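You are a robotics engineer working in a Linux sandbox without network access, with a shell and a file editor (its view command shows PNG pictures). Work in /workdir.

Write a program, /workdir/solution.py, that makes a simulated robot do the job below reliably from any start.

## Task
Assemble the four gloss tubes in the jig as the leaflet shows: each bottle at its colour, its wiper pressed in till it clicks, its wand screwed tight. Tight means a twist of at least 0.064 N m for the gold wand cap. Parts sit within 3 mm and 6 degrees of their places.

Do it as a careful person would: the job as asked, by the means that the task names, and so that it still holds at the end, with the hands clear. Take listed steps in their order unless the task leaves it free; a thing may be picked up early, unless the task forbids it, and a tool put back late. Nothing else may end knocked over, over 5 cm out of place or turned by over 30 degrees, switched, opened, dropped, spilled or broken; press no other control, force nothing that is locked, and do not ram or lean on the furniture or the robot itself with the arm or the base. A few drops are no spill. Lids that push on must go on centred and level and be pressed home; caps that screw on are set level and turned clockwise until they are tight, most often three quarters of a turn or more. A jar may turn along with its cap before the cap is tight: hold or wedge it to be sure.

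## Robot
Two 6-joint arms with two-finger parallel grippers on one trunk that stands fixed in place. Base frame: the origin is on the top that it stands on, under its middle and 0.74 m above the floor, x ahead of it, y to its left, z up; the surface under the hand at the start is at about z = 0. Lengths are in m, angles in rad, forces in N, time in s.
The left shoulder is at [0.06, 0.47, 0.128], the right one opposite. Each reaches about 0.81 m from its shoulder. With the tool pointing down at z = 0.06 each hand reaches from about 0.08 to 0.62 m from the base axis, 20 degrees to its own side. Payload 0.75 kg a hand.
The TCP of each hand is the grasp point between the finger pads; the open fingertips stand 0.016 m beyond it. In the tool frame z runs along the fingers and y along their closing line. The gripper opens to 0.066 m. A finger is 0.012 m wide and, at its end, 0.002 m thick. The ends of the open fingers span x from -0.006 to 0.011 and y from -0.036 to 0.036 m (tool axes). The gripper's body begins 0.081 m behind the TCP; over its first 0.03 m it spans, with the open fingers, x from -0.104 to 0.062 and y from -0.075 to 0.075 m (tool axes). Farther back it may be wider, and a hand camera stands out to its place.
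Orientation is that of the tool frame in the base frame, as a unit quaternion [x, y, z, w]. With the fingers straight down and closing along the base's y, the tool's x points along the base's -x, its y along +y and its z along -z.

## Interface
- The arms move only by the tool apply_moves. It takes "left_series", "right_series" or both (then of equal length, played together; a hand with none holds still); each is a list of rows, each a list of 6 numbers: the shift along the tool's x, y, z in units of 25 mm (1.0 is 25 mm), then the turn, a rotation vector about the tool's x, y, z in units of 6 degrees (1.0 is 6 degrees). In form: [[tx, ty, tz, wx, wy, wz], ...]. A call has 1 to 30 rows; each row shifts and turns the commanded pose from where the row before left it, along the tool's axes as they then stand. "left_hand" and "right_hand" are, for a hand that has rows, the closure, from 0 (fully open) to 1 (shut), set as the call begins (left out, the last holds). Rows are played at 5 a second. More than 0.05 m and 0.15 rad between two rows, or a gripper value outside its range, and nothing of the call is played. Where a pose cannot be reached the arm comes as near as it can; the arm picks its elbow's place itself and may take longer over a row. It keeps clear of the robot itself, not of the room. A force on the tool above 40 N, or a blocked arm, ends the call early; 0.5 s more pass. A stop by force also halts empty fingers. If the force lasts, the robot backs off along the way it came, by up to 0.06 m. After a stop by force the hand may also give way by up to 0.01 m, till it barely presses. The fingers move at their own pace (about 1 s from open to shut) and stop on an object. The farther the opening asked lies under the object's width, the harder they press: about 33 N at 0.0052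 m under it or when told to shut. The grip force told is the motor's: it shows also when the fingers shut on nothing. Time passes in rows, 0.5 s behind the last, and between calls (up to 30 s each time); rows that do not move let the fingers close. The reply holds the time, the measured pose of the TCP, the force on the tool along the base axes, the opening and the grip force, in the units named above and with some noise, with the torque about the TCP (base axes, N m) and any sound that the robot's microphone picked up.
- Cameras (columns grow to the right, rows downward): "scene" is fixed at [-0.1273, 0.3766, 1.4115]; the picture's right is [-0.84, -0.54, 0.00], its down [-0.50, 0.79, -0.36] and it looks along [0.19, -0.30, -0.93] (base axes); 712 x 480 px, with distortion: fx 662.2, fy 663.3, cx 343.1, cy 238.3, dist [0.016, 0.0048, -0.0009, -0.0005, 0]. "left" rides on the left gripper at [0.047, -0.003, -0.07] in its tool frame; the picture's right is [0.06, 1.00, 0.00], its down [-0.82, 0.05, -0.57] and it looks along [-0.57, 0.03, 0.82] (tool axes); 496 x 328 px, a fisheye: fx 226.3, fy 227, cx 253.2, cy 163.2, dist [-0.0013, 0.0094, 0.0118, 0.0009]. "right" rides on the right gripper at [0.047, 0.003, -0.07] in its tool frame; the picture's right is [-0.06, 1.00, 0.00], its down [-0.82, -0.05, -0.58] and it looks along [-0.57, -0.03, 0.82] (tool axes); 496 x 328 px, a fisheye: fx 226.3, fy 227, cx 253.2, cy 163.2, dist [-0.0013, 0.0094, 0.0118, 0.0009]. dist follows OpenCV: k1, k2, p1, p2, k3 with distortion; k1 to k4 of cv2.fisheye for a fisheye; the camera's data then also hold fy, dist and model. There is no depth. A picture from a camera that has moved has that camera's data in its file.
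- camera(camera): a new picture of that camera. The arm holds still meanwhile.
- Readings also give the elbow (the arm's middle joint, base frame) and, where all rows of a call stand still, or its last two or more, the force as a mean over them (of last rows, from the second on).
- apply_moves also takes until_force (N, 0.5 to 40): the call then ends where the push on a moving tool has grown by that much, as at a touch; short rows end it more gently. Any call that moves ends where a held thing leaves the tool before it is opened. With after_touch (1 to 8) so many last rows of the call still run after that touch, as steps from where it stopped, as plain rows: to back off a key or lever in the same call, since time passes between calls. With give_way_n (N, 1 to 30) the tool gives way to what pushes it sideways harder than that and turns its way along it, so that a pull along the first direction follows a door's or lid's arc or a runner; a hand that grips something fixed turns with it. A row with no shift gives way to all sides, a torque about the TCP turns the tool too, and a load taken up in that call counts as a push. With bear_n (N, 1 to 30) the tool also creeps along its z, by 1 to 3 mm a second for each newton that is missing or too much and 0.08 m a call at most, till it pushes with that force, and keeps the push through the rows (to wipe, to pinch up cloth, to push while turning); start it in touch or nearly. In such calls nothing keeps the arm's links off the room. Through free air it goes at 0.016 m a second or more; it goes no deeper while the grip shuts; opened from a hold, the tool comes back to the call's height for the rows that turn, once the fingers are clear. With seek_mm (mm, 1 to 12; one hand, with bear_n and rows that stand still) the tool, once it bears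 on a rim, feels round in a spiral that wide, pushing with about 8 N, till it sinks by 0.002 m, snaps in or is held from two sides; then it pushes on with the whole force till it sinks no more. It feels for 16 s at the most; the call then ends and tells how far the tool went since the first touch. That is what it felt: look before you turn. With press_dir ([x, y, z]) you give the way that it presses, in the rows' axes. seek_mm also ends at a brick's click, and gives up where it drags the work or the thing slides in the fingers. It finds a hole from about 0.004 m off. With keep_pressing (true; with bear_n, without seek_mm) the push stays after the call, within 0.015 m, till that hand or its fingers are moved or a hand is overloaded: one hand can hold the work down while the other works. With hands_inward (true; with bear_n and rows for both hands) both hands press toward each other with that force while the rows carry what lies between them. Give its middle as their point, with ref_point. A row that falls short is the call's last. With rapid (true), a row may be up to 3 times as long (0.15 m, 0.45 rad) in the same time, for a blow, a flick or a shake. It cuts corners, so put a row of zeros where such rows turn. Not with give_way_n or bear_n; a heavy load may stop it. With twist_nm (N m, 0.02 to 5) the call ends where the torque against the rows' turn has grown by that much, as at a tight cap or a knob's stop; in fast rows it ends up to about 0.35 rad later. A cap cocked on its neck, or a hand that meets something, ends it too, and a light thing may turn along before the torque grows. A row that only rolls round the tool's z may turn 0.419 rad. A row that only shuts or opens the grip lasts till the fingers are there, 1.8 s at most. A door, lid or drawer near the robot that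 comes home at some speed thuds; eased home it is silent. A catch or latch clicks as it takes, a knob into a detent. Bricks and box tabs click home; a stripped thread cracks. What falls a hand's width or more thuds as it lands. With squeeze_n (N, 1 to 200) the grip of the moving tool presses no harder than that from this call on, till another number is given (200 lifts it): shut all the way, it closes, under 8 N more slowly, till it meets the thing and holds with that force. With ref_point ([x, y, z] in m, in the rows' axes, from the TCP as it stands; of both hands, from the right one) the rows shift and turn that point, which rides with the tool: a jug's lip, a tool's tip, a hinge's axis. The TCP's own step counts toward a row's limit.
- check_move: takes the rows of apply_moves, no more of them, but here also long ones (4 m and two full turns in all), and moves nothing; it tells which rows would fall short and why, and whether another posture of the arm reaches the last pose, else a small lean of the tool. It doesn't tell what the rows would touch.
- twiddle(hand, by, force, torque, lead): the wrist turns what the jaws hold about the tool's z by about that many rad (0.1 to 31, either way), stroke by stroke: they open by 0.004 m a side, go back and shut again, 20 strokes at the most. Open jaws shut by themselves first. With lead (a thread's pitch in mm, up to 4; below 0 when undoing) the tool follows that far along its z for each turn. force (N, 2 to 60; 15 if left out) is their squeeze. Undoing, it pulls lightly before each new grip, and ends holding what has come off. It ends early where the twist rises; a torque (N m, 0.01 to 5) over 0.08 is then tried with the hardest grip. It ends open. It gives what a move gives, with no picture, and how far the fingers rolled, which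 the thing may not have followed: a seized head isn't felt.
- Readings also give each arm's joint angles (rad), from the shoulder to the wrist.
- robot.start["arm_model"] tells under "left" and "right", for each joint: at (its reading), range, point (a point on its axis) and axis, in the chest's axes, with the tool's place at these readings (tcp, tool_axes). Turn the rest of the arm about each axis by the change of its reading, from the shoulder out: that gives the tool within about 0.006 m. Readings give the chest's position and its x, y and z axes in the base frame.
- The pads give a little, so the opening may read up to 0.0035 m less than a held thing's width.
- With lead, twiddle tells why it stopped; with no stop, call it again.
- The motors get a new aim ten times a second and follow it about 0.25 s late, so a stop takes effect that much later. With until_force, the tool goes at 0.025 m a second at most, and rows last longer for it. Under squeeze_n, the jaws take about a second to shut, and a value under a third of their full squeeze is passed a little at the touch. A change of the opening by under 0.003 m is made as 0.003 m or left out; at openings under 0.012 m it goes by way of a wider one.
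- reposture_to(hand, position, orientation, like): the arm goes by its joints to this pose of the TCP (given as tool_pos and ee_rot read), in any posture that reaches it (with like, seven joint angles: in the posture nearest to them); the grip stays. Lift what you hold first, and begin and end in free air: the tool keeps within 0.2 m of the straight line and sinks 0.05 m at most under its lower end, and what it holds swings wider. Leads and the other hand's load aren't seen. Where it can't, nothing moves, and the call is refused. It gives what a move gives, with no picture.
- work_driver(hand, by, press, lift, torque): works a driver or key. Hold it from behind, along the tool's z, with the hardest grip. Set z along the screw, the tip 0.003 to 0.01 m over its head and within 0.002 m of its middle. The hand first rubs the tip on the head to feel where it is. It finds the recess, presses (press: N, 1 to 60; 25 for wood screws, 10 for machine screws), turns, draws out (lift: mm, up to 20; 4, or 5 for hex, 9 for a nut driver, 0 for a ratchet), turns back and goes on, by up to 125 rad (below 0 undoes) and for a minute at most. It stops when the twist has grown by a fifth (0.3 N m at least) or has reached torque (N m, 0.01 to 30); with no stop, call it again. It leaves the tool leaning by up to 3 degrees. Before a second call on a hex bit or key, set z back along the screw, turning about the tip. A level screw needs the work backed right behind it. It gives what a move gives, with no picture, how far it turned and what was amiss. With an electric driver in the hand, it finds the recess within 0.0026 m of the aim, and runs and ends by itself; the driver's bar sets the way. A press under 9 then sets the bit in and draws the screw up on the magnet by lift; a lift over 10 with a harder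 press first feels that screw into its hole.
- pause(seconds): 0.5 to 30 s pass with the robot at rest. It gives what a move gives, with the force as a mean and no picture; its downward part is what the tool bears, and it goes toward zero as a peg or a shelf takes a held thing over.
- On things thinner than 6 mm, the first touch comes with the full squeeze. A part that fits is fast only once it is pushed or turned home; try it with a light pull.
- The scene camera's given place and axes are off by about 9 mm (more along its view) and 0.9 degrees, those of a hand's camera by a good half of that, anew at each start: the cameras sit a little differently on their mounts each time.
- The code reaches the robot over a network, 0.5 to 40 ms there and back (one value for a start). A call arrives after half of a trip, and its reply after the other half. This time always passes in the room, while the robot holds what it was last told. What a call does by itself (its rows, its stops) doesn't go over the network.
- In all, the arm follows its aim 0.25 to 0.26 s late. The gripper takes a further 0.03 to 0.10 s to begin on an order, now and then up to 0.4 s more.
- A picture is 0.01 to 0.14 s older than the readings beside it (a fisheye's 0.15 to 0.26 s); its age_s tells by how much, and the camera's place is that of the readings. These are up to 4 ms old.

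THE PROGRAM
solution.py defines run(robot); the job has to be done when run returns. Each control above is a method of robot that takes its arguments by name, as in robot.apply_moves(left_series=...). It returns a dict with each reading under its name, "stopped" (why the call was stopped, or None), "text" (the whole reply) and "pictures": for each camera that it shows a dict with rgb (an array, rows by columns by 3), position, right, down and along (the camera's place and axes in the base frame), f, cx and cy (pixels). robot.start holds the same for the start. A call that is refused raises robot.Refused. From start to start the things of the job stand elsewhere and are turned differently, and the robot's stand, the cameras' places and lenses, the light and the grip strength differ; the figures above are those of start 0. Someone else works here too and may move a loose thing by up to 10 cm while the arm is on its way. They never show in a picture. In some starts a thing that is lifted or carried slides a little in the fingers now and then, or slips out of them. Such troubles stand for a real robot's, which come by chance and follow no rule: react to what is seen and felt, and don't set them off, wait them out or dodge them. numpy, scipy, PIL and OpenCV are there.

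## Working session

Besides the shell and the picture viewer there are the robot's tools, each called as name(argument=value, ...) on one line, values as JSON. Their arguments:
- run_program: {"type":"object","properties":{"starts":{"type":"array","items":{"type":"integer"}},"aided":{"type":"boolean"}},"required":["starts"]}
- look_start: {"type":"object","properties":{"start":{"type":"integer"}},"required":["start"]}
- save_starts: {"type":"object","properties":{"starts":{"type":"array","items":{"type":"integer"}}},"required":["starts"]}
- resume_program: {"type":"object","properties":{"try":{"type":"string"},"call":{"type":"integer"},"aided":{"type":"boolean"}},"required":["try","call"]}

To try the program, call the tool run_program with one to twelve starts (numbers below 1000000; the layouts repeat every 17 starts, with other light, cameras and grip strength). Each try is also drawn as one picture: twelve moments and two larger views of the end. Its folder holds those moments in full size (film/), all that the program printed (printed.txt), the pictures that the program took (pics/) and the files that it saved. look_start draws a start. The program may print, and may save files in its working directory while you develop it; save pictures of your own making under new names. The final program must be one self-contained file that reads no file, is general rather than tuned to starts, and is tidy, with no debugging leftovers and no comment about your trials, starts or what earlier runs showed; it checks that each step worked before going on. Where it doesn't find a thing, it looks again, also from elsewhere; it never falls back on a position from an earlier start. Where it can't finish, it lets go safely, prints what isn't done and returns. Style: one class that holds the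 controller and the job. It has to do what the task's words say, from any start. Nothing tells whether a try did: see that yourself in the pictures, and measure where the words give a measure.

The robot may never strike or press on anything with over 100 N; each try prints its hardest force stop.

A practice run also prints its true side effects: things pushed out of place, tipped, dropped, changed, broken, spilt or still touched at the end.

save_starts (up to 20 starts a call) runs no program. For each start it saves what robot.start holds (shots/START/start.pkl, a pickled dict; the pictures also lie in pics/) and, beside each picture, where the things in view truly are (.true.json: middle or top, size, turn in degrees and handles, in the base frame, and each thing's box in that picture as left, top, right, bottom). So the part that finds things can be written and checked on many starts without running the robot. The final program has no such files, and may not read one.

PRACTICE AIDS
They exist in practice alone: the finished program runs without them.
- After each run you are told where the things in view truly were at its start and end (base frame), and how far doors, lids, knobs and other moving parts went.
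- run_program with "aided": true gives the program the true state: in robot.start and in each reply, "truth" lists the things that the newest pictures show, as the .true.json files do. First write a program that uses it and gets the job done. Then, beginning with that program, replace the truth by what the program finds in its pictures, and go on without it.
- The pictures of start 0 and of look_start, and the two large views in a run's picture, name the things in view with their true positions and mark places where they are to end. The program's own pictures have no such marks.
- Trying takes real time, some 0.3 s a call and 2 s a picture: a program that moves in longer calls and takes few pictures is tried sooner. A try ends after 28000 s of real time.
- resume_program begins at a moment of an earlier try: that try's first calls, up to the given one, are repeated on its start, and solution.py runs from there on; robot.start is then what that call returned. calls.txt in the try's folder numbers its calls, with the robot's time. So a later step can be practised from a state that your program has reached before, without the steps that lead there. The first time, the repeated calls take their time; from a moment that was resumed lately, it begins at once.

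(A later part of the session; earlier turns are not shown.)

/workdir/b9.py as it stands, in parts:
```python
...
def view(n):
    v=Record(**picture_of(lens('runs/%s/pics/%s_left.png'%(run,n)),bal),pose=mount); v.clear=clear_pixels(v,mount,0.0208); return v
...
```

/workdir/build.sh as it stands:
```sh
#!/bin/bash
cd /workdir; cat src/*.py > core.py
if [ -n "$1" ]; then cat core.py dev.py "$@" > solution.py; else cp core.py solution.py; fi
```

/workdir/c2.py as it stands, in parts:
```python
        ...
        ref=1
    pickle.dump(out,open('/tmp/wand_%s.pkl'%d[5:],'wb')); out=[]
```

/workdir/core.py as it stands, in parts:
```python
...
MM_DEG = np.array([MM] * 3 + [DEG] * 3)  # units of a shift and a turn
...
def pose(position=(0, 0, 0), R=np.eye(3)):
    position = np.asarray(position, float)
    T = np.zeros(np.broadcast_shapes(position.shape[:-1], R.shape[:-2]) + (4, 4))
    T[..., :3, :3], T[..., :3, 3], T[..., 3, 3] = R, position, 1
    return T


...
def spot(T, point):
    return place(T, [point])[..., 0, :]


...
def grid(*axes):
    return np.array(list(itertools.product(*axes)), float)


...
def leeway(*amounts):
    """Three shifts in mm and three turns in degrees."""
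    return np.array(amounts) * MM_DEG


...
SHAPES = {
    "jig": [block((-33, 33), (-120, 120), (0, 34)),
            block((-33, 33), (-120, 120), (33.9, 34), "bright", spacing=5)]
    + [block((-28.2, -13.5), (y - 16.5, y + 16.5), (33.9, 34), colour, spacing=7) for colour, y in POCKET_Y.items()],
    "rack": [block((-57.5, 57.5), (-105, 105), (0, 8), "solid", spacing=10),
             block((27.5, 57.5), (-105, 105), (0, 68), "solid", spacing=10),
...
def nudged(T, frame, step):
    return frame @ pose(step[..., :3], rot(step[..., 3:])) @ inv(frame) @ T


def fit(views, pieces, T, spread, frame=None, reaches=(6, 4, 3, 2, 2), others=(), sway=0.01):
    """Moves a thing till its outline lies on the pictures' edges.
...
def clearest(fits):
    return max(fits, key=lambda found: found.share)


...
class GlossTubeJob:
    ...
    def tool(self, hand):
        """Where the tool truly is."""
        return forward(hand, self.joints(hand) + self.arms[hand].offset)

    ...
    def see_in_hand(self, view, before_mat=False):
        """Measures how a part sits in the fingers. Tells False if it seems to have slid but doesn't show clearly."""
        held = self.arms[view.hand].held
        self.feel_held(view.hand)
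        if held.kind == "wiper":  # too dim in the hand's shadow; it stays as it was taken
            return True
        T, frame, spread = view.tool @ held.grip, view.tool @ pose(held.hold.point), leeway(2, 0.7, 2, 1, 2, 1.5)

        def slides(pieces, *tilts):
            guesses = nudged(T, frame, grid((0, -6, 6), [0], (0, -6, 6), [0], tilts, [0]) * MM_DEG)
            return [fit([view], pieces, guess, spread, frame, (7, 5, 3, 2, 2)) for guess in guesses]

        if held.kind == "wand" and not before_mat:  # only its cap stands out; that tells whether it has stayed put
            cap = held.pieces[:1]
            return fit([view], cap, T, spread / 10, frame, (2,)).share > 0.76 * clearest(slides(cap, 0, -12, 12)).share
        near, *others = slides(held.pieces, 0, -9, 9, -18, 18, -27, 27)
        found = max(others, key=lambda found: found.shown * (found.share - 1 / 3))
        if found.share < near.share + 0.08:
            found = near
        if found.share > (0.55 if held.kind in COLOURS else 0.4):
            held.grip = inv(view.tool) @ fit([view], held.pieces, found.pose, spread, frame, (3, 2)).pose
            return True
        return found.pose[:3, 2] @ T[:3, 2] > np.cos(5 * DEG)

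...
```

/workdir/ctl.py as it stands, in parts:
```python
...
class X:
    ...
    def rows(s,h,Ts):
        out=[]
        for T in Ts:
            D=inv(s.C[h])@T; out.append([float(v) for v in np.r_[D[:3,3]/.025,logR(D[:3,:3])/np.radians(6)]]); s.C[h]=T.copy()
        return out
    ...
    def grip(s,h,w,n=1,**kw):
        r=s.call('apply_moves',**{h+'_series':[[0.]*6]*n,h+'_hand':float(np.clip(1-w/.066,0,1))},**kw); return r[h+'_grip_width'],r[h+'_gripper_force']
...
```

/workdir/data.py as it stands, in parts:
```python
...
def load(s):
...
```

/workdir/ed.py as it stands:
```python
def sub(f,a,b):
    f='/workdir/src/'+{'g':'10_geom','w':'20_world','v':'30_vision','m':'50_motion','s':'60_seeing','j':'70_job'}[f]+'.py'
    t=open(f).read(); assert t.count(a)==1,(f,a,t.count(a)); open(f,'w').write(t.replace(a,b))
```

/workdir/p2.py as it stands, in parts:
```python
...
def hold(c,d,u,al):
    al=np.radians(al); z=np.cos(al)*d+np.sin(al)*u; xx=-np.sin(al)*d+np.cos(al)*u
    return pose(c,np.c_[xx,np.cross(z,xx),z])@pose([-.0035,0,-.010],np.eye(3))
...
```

```bash
cd /workdir && cat > c10.py <<'E'
import pickle,numpy as np
np.set_printoptions(precision=1,suppress=True,linewidth=200)
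R=pickle.load(open('/tmp/c9_0.pkl','rb'))+pickle.load(open('/tmp/c9_1.pkl','rb'))
for wand in (True,False):
    F=[r for r in R if r[0]=='first' and r[1]==wand]; L=[r for r in R if r[0]=='later' and r[1]==wand]
    print('wand' if wand else 'bottle',len(F),'ok new/old',sum(r[4] for r in F),sum(r[5] for r in F),'diff>1.5',[(r[2][-15:-4],r[3],round(r[6],1)) for r in F if r[6]>1.5])
    for a in (5,9,16,25):
        G=np.array([r[8:] for r in F if abs(r[7])==a],float)
        print('  slide',a,len(G),'new: alarms %d, silent err>3: %d, >6: %d pct'%((G[:,0]==0).sum(),((G[:,0]>0)&(G[:,1]>3)).sum(),((G[:,0]>0)&(G[:,1]>6)).sum()),np.percentile(G[:,1],[50,90]),
              '| old: %d %d %d'%((G[:,2]==0).sum(),((G[:,2]>0)&(G[:,3]>3)).sum(),((G[:,2]>0)&(G[:,3]>6)).sum()),np.percentile(G[:,3],[50,90]))
    print('  later',len(L),'alarms',[(r[2][-15:-4],r[3]) for r in L if not r[4]],'moved>2',[(r[2][-15:-4],r[3],round(r[5],1)) for r in L if r[5]>2])
E
python3 c10.py
```

```text
wand 295 ok new/old 295 295 diff>1.5 [('016_start40', 546, np.float64(3.3)), ('020_start75', 543, np.float64(16.9)), ('020_start83', 485, np.float64(5.0)), ('023_start85', 607, np.float64(10.9)), ('020_start73', 583, np.float64(7.4)), ('020_start77', 649, np.float64(3.9)), ('023_start86', 595, np.float64(8.7))]
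  slide 5 59 new: alarms 0, silent err>3: 1, >6: 0 pct [0.1 0.7] | old: 0 3 1 [0.1 0.6]
  slide 9 93 new: alarms 0, silent err>3: 4, >6: 3 pct [0.1 0.4] | old: 0 3 3 [0.1 0.4]
  slide 16 74 new: alarms 0, silent err>3: 4, >6: 2 pct [0.1 1.9] | old: 0 5 2 [0.1 1.9]
  slide 25 69 new: alarms 0, silent err>3: 3, >6: 0 pct [0.1 1.3] | old: 0 3 0 [0.1 1.3]
  later 409 alarms [('016_start38', 445), ('017_start54', 723), ('018_start60', 577), ('018_start60', 580), ('020_start72', 642), ('020_start72', 647), ('023_start87', 475), ('020_start80', 452)] moved>2 []
bottle 164 ok new/old 164 164 diff>1.5 []
  slide 5 33 new: alarms 0, silent err>3: 4, >6: 1 pct [0.1 3.9] | old: 0 3 1 [0.1 1.2]
  slide 9 36 new: alarms 0, silent err>3: 0, >6: 0 pct [0.1 0.2] | old: 0 0 0 [0.1 0.2]
  slide 16 42 new: alarms 2, silent err>3: 2, >6: 2 pct [0.1 0.7] | old: 2 2 2 [0.1 0.7]
  slide 25 53 new: alarms 2, silent err>3: 2, >6: 1 pct [0.1 0.3] | old: 2 2 1 [0.1 0.3]
  later 167 alarms [] moved>2 [('020_start72', 187, np.float64(2.3)), ('023_start92', 119, np.float64(2.6)), ('023_start92', 220, np.float64(17.8)), ('023_start92', 224, np.float64(2.5))]
```

```bash
cd /workdir && cat > c11.py <<'E'
import glob,pickle,sys,numpy as np
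from core import *
np.set_printoptions(precision=1,suppress=True,linewidth=220)
def ang(a,b): return np.degrees(np.arccos(np.clip(a[:3,2]@b[:3,2],-1,1)))
spread=leeway(2,0.7,2,1,2,1.5)
cases=[('wand','016_start40',546),('wand','020_start75',543),('wand','020_start83',485),('wand','023_start85',607),('wand','020_start73',583),('wand','020_start77',649),('wand','023_start86',595),('bottle','023_start92',220)]
for kind,run,c in cases:
    E=pickle.load(open('/tmp/%s_%s.pkl'%(kind,run),'rb')); e=[e for e in E if e['call']==c][0]
    v=e['view']; hold=e['held']['hold']; P=SHAPES[e['held']['kind']]; T=v.tool@e['held']['grip']; frame=v.tool@pose(hold.point)
    F=[fit([v],P,g,spread,frame,(7,5,3,2,2)) for g in nudged(T,frame,grid((0,-6,6),[0],(0,-6,6),[0],(0,-9,9,-18,18,-27,27),[0])*MM_DEG)]
    far=max(F[1:],key=lambda f:f.shown*(f.share-1/3))
    tilt=lambda T:np.degrees(np.arccos(T[2,2]))
    tr=e['truth']; 
    print(run,c,'first',e['first'],'tries',e.get('tries'),'lean %.0f h %.0f'%(np.degrees(np.arccos(-hold.tool[2,2])),spot(hold.tool,hold.point)[2]*1e3),'prior tilt %.1f'%tilt(T),'near %.2f/%d d%.1f tilt %.1f'%(F[0].share,F[0].shown,ang(F[0].pose,T),tilt(F[0].pose)),'far %.2f/%d d%.1f tilt %.1f'%(far.share,far.shown,ang(far.pose,T),tilt(far.pose)),'truth',tr and (tr.get('tilt')))
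print()
for run,c in [('016_start38', 445), ('017_start54', 723), ('018_start60', 577), ('020_start72', 642), ('023_start87', 475), ('020_start80', 452)]:
    E=pickle.load(open('/tmp/wand_%s.pkl'%run,'rb')); i=[e['call'] for e in E].index(c)
    print(run,[(e['call'],e['over'],e['first'],round(np.degrees(np.arccos(-e['held']['hold'].tool[2,2])))) for e in E[max(i-2,0):i+2]])
E
OMP_NUM_THREADS=1 python3 c11.py
```

```text
016_start40 546 first True tries 0 lean 112 h -10 prior tilt 90.1 near 0.72/112 d1.9 tilt 88.2 far 0.83/104 d6.4 tilt 83.7 truth 87
020_start75 543 first False tries 0 lean 61 h 23 prior tilt 0.2 near 0.43/89 d1.5 tilt 1.4 far 0.50/110 d16.2 tilt 16.2 truth 1
020_start83 485 first False tries 0 lean 61 h 16 prior tilt 0.3 near 0.49/97 d1.1 tilt 1.3 far 0.56/109 d7.1 tilt 7.2 truth 1
023_start85 607 first True tries 0 lean 90 h -34 prior tilt 89.8 near 0.72/76 d0.7 tilt 89.2 far 0.72/93 d9.7 tilt 99.4 truth 91
020_start73 583 first False tries 0 lean 61 h 16 prior tilt 0.2 near 0.47/88 d1.6 tilt 1.7 far 0.54/96 d5.9 tilt 5.8 truth 4
020_start77 649 first True tries 0 lean 90 h -10 prior tilt 90.1 near 0.77/105 d2.2 tilt 92.4 far 0.85/108 d0.8 tilt 89.4 truth 90
023_start86 595 first True tries 0 lean 90 h -34 prior tilt 89.5 near 0.65/74 d1.3 tilt 88.2 far 0.70/94 d7.4 tilt 96.8 truth 89
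023_start92 220 first False tries 0 lean 28 h 55 prior tilt 0.4 near 0.51/62 d0.4 tilt 0.1 far 0.60/71 d17.9 tilt 17.5 truth 2

016_start38 [(442, False, True, 61), (445, True, False, 61), (448, True, False, 61)]
017_start54 [(713, False, True, 61), (716, True, False, 61), (723, True, False, 61), (727, False, True, 61)]
018_start60 [(547, False, True, 90), (574, False, True, 70), (577, True, False, 70), (580, True, False, 70)]
020_start72 [(613, False, True, 112), (639, False, True, 61), (642, True, False, 61), (647, True, False, 61)]
023_start87 [(468, False, True, 61), (471, True, False, 61), (475, True, False, 61), (507, False, True, 61)]
020_start80 [(443, False, True, 70), (446, True, False, 70), (452, True, False, 70), (484, False, True, 70)]
```

```bash
cd /workdir && cat > c12.py <<'E'
import glob,pickle,sys,numpy as np
from core import *
np.set_printoptions(precision=1,suppress=True,linewidth=220)
def ang(a,b): return np.degrees(np.arccos(np.clip(a[:3,2]@b[:3,2],-1,1)))
spread=leeway(2,0.7,2,1,2,1.5)
def call(e,grip,before_mat):
    job=GlossTubeJob.__new__(GlossTubeJob); v=e['view']
    held=Record(kind=e['held']['kind'],pieces=SHAPES[e['held']['kind']],hold=e['held']['hold'],grip=grip.copy())
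    job.arms={v.hand:Record(held=held)}; job.feel_held=lambda h:None
    return bool(job.see_in_hand(v,before_mat)),held.grip
tilt=lambda T:np.degrees(np.arccos(T[2,2]))
for run,c in [('016_start38', 445), ('017_start54', 723), ('018_start60', 577), ('018_start60', 580), ('020_start72', 642),('020_start72', 647), ('023_start87', 475), ('020_start80', 452)]:
    E=pickle.load(open('/tmp/wand_%s.pkl'%run,'rb')); i=[e['call'] for e in E].index(c); e=E[i]
    m=[x for x in E[:i] if not x['over']][-1]; _,ref=call(m,m['held']['grip'],True)
    v=e['view']; hold=e['held']['hold']; cap=SHAPES['wand'][:1]; T=v.tool@ref; frame=v.tool@pose(hold.point)
    F=[fit([v],cap,g,spread,frame,(7,5,3,2,2)) for g in nudged(T,frame,grid((0,-6,6),[0],(0,-6,6),[0],(0,-12,12),[0])*MM_DEG)]
    b=clearest(F); s=fit([v],cap,T,spread/10,frame,(2,))
    print(run,c,'mat: est %.1f truth %s'%(tilt(m['view'].tool@ref),m['truth']['tilt']),'| est %.1f truth %s'%(tilt(T),e['truth']['tilt']),'still %.2f/%d best %.2f/%d d%.1f'%(s.share,s.shown,b.share,b.shown,ang(b.pose,T)),(b.pose[:3,3]-T[:3,3])*1e3,'ratio %.2f'%(s.share/b.share), 'err',(spot(T,[0,0,-.0125])-e['truth']['centre'])*1e3)
E
OMP_NUM_THREADS=1 python3 c12.py; ls c*.py; grep -l "still" c*.py
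```

```text
016_start38 445 mat: est 1.2 truth 1 | est 1.3 truth 1 still 0.63/46 best 0.88/46 d0.9 [ 0.1 -0.1 -2. ] ratio 0.71 err [-0.1  3.6 -0.2]
017_start54 723 mat: est 1.0 truth 1 | est 0.4 truth 18 still 0.04/51 best 0.77/55 d12.2 [-3.4 -2.2  2.6] ratio 0.05 err [ 7.6  2.  -2.2]
018_start60 577 mat: est 1.6 truth 1 | est 0.5 truth 0 still 0.36/51 best 0.73/52 d0.3 [ 0.1  0.  -1.3] ratio 0.50 err [2.5 0.8 0.9]
018_start60 580 mat: est 1.6 truth 1 | est 0.3 truth 0 still 0.38/51 best 0.70/52 d0.2 [ 0.2  0.  -1.4] ratio 0.54 err [3.1 0.6 1. ]
020_start72 642 mat: est 0.2 truth 0 | est 0.3 truth 2 still 0.66/48 best 0.91/50 d0.7 [ 0.4  0.2 -0.9] ratio 0.73 err [-4.2  2.7 -1. ]
020_start72 647 mat: est 0.2 truth 0 | est 3.4 truth 1 still 0.66/48 best 0.89/49 d0.8 [ 0.2  0.2 -0.8] ratio 0.74 err [-3.9  2.8 -1.1]
023_start87 475 mat: est 0.3 truth 0 | est 0.4 truth 1 still 0.15/48 best 0.85/49 d1.9 [ 0.2  0.2 -3.2] ratio 0.18 err [1.9 1.6 1. ]
020_start80 452 mat: est 0.8 truth 0 | est 0.6 truth 4 still 0.29/51 best 0.89/51 d1.1 [-0.9 -1.2 -4.4] ratio 0.32 err [-0.6  2.   2.1]
c1.py
c10.py
c11.py
c12.py
c2.py
c2b.py
c3.py
c4.py
c5.py
c6.py
c7.py
c8.py
c9.py
cam.py
chk.py
core.py
ctl.py
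c12.py
c3.py
c4.py
c6.py
c8.py
core.py
```

```bash
cd /workdir && cat > c13.py <<'E'
import glob,pickle,sys,numpy as np
from core import *
rng=np.random.default_rng(0); rows=[]
spread=leeway(2,0.7,2,1,2,1.5); cap=SHAPES['wand'][:1]
def ang(a,b): return np.degrees(np.arccos(np.clip(a[:3,2]@b[:3,2],-1,1)))
for f in sorted(glob.glob('/tmp/wand_*'))[int(sys.argv[1])::2]:
    E=pickle.load(open(f,'rb')); ref=None
    for e in E:
        v=e['view']; hold=e['held']['hold']; frame=v.tool@pose(hold.point)
        if not e['over']:
            a=fit([v],SHAPES['wand'],v.tool@e['held']['grip'],spread,frame,(7,5,3,2,2))
            ref=inv(v.tool)@fit([v],SHAPES['wand'],a.pose,spread,frame,(3,2)).pose
            if ang(ref,e['after'] if not isinstance(e['after'],dict) else e['after']['grip'])>20: ref=None
        elif ref is not None:
            T=v.tool@ref
            F=[fit([v],cap,g,spread,frame,(7,5,3,2,2)) for g in nudged(T,frame,grid([0],[0],[0],[0],(0,-12,12),[0])*MM_DEG)]
            row=dict(run=e['run'],call=e['call'],best=clearest(F).share,still={},truth=e['truth']['tilt'],est=np.degrees(np.arccos(T[2,2])))
            for a in (0,4,8,16):
                g=nudged(T,frame,np.r_[rng.normal(0,a/8),0,rng.normal(0,a/8),0,a*rng.choice([-1,1]),0]*MM_DEG)
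                row['still'][a]=[fit([v],cap,g,leeway(2,0.7,2,0.1,0.1,0.1),frame,(7,5,3,2,2)).share,
                                 fit([v],cap,g,leeway(0.3,0.3,3,0.1,0.1,0.1),g,(7,5,3,2,2)).share]
            rows.append(row)
pickle.dump(rows,open('/tmp/c13_%s.pkl'%sys.argv[1],'wb'))
E
(time (OMP_NUM_THREADS=1 python3 c13.py 0 & OMP_NUM_THREADS=1 python3 c13.py 1; wait)) 2>&1 | tail -8
python3 - <<'E'
import pickle,numpy as np
np.set_printoptions(precision=2,suppress=True,linewidth=200)
R=pickle.load(open('/tmp/c13_0.pkl','rb'))+pickle.load(open('/tmp/c13_1.pkl','rb'))
print(len(R),np.percentile([r['best'] for r in R],[0,1,5,50]))
for k in (0,1):
    for a in (0,4,8,16):
        x=np.array([r['still'][a][k]/r['best'] for r in R]); s=np.array([r['still'][a][k] for r in R])
        print(k,a,'ratio',np.percentile(x,[0,0.5,1,5,50,90,97]),'<0.76: %.3f <0.8: %.3f'%((x<.76).mean(),(x<.8).mean()),'share',np.percentile(s,[0,0.5,1,5,50,90,97]))
    print([(r['run'],r['call'],round(float(r['still'][0][k]/r['best']),2),r['truth']) for r in R if r['still'][0][k]/r['best']<0.82])
E
```

```text
  File "/workdir/c13.py", line 5, in ang
    def ang(a,b): return np.degrees(np.arccos(np.clip(a[:3,2]@b[:3,2],-1,1)))
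                                                              ~^^^^^^
TypeError: 'NoneType' object is not subscriptable

real	0m3.157s
user	0m4.438s
sys	0m0.527sTraceback (most recent call last):
  File "<stdin>", line 3, in <module>
FileNotFoundError: [Errno 2] No such file or directory: '/tmp/c13_0.pkl'
```

```bash
cd /workdir && sed -i "/if ang(ref,e\['after'\]/d" c13.py && cat > c14.py <<'E'
import pickle,numpy as np
np.set_printoptions(precision=2,suppress=True,linewidth=200)
R=pickle.load(open('/tmp/c13_0.pkl','rb'))+pickle.load(open('/tmp/c13_1.pkl','rb'))
print(len(R),np.percentile([r['best'] for r in R],[0,1,5,50]))
for k in (0,1):
    for a in (0,4,8,16):
        x=np.array([r['still'][a][k]/r['best'] for r in R]); s=np.array([r['still'][a][k] for r in R])
        print(k,a,'ratio',np.percentile(x,[0,0.5,1,5,50,90,97]),'<0.76: %.3f <0.8: %.3f'%((x<.76).mean(),(x<.8).mean()),'share',np.percentile(s,[0,0.5,1,5,50,90,97]))
    print([(r['run'],r['call'],round(float(r['still'][0][k]/r['best']),2),r['truth']) for r in R if r['still'][0][k]/r['best']<0.82])
E
(time (OMP_NUM_THREADS=1 python3 c13.py 0 & OMP_NUM_THREADS=1 python3 c13.py 1; wait)) 2>&1 | tail -8; python3 c14.py
```

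```text
real	0m58.014s
user	1m37.409s
sys	0m7.734s
409 [0.55 0.6  0.67 0.85]
0 0 ratio [0.85 0.87 0.88 0.92 1.   1.02 1.03] <0.76: 0.000 <0.8: 0.000 share [0.55 0.57 0.6  0.66 0.84 0.9  0.91]
0 4 ratio [0.72 0.76 0.79 0.86 0.97 1.02 1.05] <0.76: 0.007 <0.8: 0.015 share [0.49 0.54 0.56 0.62 0.81 0.89 0.9 ]
0 8 ratio [0.32 0.48 0.48 0.56 0.87 0.98 1.01] <0.76: 0.267 <0.8: 0.335 share [0.27 0.35 0.4  0.46 0.72 0.85 0.88]
0 16 ratio [0.04 0.23 0.25 0.32 0.57 0.82 0.9 ] <0.76: 0.856 <0.8: 0.883 share [0.03 0.19 0.21 0.27 0.47 0.68 0.77]
[]
1 0 ratio [0.54 0.87 0.87 0.92 1.   1.02 1.03] <0.76: 0.002 <0.8: 0.002 share [0.38 0.58 0.59 0.66 0.84 0.9  0.91]
1 4 ratio [0.41 0.42 0.44 0.52 0.72 0.96 1.01] <0.76: 0.619 <0.8: 0.687 share [0.26 0.35 0.36 0.42 0.59 0.81 0.86]
1 8 ratio [0.26 0.32 0.35 0.4  0.56 0.71 0.87] <0.76: 0.924 <0.8: 0.946 share [0.21 0.25 0.26 0.32 0.48 0.58 0.72]
1 16 ratio [0.   0.   0.   0.04 0.44 0.59 0.66] <0.76: 0.988 <0.8: 0.993 share [0.   0.   0.   0.03 0.36 0.49 0.55]
[('017_start54', 723, 0.54, 18)]
```

```bash
cd /workdir && cat > e31.py <<'E'
from ed import sub
sub('s','''        T, frame, spread = view.tool @ held.grip, view.tool @ pose(held.hold.point), leeway(2, 0.7, 2, 1, 2, 1.5)

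        def slides(pieces, *tilts):
            guesses = nudged(T, frame, grid((0, -6, 6), [0], (0, -6, 6), [0], tilts, [0]) * MM_DEG)
            return [fit([view], pieces, guess, spread, frame, (7, 5, 3, 2, 2)) for guess in guesses]

        if held.kind == "wand" and not before_mat:  # only its cap stands out; that tells whether it has stayed put
            cap = held.pieces[:1]
            return fit([view], cap, T, spread / 10, frame, (2,)).share > 0.76 * clearest(slides(cap, 0, -12, 12)).share
        near, *others = slides(held.pieces, 0, -9, 9, -18, 18, -27, 27)
        found = max(others, key=lambda found: found.shown * (found.share - 1 / 3))
        if found.share < near.share + 0.08:
''','''        T, frame = view.tool @ held.grip, view.tool @ pose(held.hold.point)
        spread, reaches = leeway(2, 0.7, 2, 1, 2, 1.5), (7, 5, 3, 2, 2)

        def slides(pieces, shifts, tilts):
            guesses = nudged(T, frame, grid(shifts, [0], shifts, [0], tilts, [0]) * MM_DEG)
            return [fit([view], pieces, guess, spread, frame, reaches) for guess in guesses]

        if held.kind == "wand" and not before_mat:  # only its cap stands out, and tells whether it has stayed put
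            cap = held.pieces[:1]
            unmoved = fit([view], cap, T, leeway(0.3, 0.3, 3, 0.1, 0.1, 0.1), T, reaches)
            return unmoved.share > 0.8 * clearest(slides(cap, [0], (0, -12, 12))).share
        near, *others = slides(held.pieces, (0, -6, 6), (0, -9, 9, -18, 18, -27, 27))
        found = max(others, key=lambda found: found.shown * (found.share - 1 / 3))
        if found.share < near.share + 0.12:
''')
E
python3 e31.py && ./build.sh && cat > c15.py <<'E'
import glob,pickle,sys,numpy as np
from core import *
rng=np.random.default_rng(1); rows=[]
spread=leeway(2,0.7,2,1,2,1.5); slides=grid((0,-6,6),[0],(0,-6,6),[0],(0,-9,9,-18,18,-27,27),[0])*MM_DEG
def ang(a,b): return np.degrees(np.arccos(np.clip(a[:3,2]@b[:3,2],-1,1)))
for f in sorted(glob.glob('/tmp/wand_*')+glob.glob('/tmp/bottle_*'))[int(sys.argv[1])::2]:
    for e in pickle.load(open(f,'rb')):
        wand=e['held']['kind']=='wand'
        if not e['first'] or wand and e['over']: continue
        v=e['view']; hold=e['held']['hold']; frame=v.tool@pose(hold.point); P=SHAPES[e['held']['kind']]
        fin=lambda x:fit([v],P,x.pose,spread,frame,(3,2)).pose
        ref=fin(fit([v],P,v.tool@e['held']['grip'],spread,frame,(7,5,3,2,2)))
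        a=rng.choice([5,7,9,12])*rng.choice([-1,1]); T=nudged(ref,frame,np.r_[rng.normal(0,1.5),0,rng.normal(0,1.5),0,a,0]*MM_DEG)
        near,*others=[fit([v],P,g,spread,frame,(7,5,3,2,2)) for g in nudged(T,frame,slides)]
        far=max(others,key=lambda x:x.shown*(x.share-1/3))
        rows.append((wand,abs(a),near.share,far.share,ang(fin(near),ref),ang(fin(far),ref),np.degrees(np.arccos(-hold.tool[2,2]))))
pickle.dump(rows,open('/tmp/c15_%s.pkl'%sys.argv[1],'wb'))
E
(time (OMP_NUM_THREADS=1 python3 c15.py 0 & OMP_NUM_THREADS=1 python3 c15.py 1; wait)) 2>&1 | tail -4
python3 - <<'E'
import pickle,numpy as np
R=np.array(pickle.load(open('/tmp/c15_0.pkl','rb'))+pickle.load(open('/tmp/c15_1.pkl','rb')),float)
for w in (1,0):
    r=R[R[:,0]==w]
    for m in (-1,0.04,0.08,0.1,0.12,0.15):
        e=np.where(r[:,3]<r[:,2]+m,r[:,4],r[:,5]); print('wand' if w else 'bottle',len(r),'margin',m,'err>2 %d >3 %d >5 %d >8 %d'%tuple((e>t).sum() for t in (2,3,5,8)))
E
```

```text
real	7m10.279s
user	12m33.981s
sys	0m7.232s
wand 292 margin -1 err>2 24 >3 13 >5 7 >8 5
wand 292 margin 0.04 err>2 22 >3 12 >5 6 >8 4
wand 292 margin 0.08 err>2 25 >3 13 >5 6 >8 4
wand 292 margin 0.1 err>2 30 >3 17 >5 6 >8 4
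wand 292 margin 0.12 err>2 32 >3 20 >5 8 >8 6
wand 292 margin 0.15 err>2 37 >3 27 >5 12 >8 6
bottle 164 margin -1 err>2 7 >3 4 >5 4 >8 2
bottle 164 margin 0.04 err>2 7 >3 4 >5 4 >8 2
bottle 164 margin 0.08 err>2 10 >3 6 >5 5 >8 3
bottle 164 margin 0.1 err>2 10 >3 6 >5 5 >8 3
bottle 164 margin 0.12 err>2 10 >3 6 >5 5 >8 3
bottle 164 margin 0.15 err>2 14 >3 10 >5 6 >8 2
```

```bash
cd /workdir && sed -i 's/near.share + 0.12:/near.share + 0.1:/' src/60_seeing.py && grep -n "near.share + 0.1" src/60_seeing.py && awk 'length>120' src/*.py | head && ./build.sh j0.py && python3 -c "import solution" && sed -n '/def see_in_hand/,/def see_tube/p' src/60_seeing.py && sed -n '/def lower/,/def insert/p' src/70_job.py
```

```text
226:        if found.share < near.share + 0.1:
    def see_in_hand(self, view, before_mat=False):
        """Measures how a part sits in the fingers. Tells False if it seems to have slid but doesn't show clearly."""
        held = self.arms[view.hand].held
        self.feel_held(view.hand)
        if held.kind == "wiper":  # too dim in the hand's shadow; it stays as it was taken
            return True
        T, frame = view.tool @ held.grip, view.tool @ pose(held.hold.point)
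        spread, reaches = leeway(2, 0.7, 2, 1, 2, 1.5), (7, 5, 3, 2, 2)

        def slides(pieces, shifts, tilts):
            guesses = nudged(T, frame, grid(shifts, [0], shifts, [0], tilts, [0]) * MM_DEG)
            return [fit([view], pieces, guess, spread, frame, reaches) for guess in guesses]

        if held.kind == "wand" and not before_mat:  # only its cap stands out, and tells whether it has stayed put
            cap = held.pieces[:1]
            unmoved = fit([view], cap, T, leeway(0.3, 0.3, 3, 0.1, 0.1, 0.1), T, reaches)
            return unmoved.share > 0.8 * clearest(slides(cap, [0], (0, -12, 12))).share
        near, *others = slides(held.pieces, (0, -6, 6), (0, -9, 9, -18, 18, -27, 27))
        found = max(others, key=lambda found: found.shown * (found.share - 1 / 3))
        if found.share < near.share + 0.1:
            found = near
        if found.share > (0.55 if held.kind in COLOURS else 0.4):
            held.grip = inv(view.tool) @ fit([view], held.pieces, found.pose, spread, frame, (3, 2)).pose
            return True
        return found.pose[:3, 2] @ T[:3, 2] > np.cos(5 * DEG)

    def see_tube(self, view, colour):
    def lower(self, hand, tool, way):
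        """Feels the held part down to its seat; where it lands on the rim, it tries a little to each side."""
        tip, ahead = self.tip(hand), unit(tool[:3, 0] * [1, 1, 0])
        square = self.arms[hand].held.kind in COLOURS

        def height():
            self.feel_held(hand)
            return -self.miss(hand, tool, tip)[2]

        for shift in [0 * UP, *(2.5 * MM * turn(Z, np.array([0, 180, 60, 240, 120, 300]) * DEG) @ ahead)]:
            T = pose(shift) @ tool
            self.go_over(hand, T, way.entry + 7 * MM, tip)
            self.go_over(hand, T, way.entry + 2 * MM, tip, slack=(1.1 * MM, 2 * MM), tries=3)
            for rise in way.way_in:
                moving = self.glide(hand, raised(T, rise), step=6 * MM, learn=False)
                if moving and square and height() > max(rise + 3.5 * MM, way.home):  # its corners may have caught
                    moving = self.wiggle(hand, spot(T, tip))
                if not moving or height() > rise + 3.5 * MM:
                    break
            if height() < way.home:
                return True
            self.rise(hand, way.entry + 7 * MM - height())
        return False

    def insert(self, colour):
```

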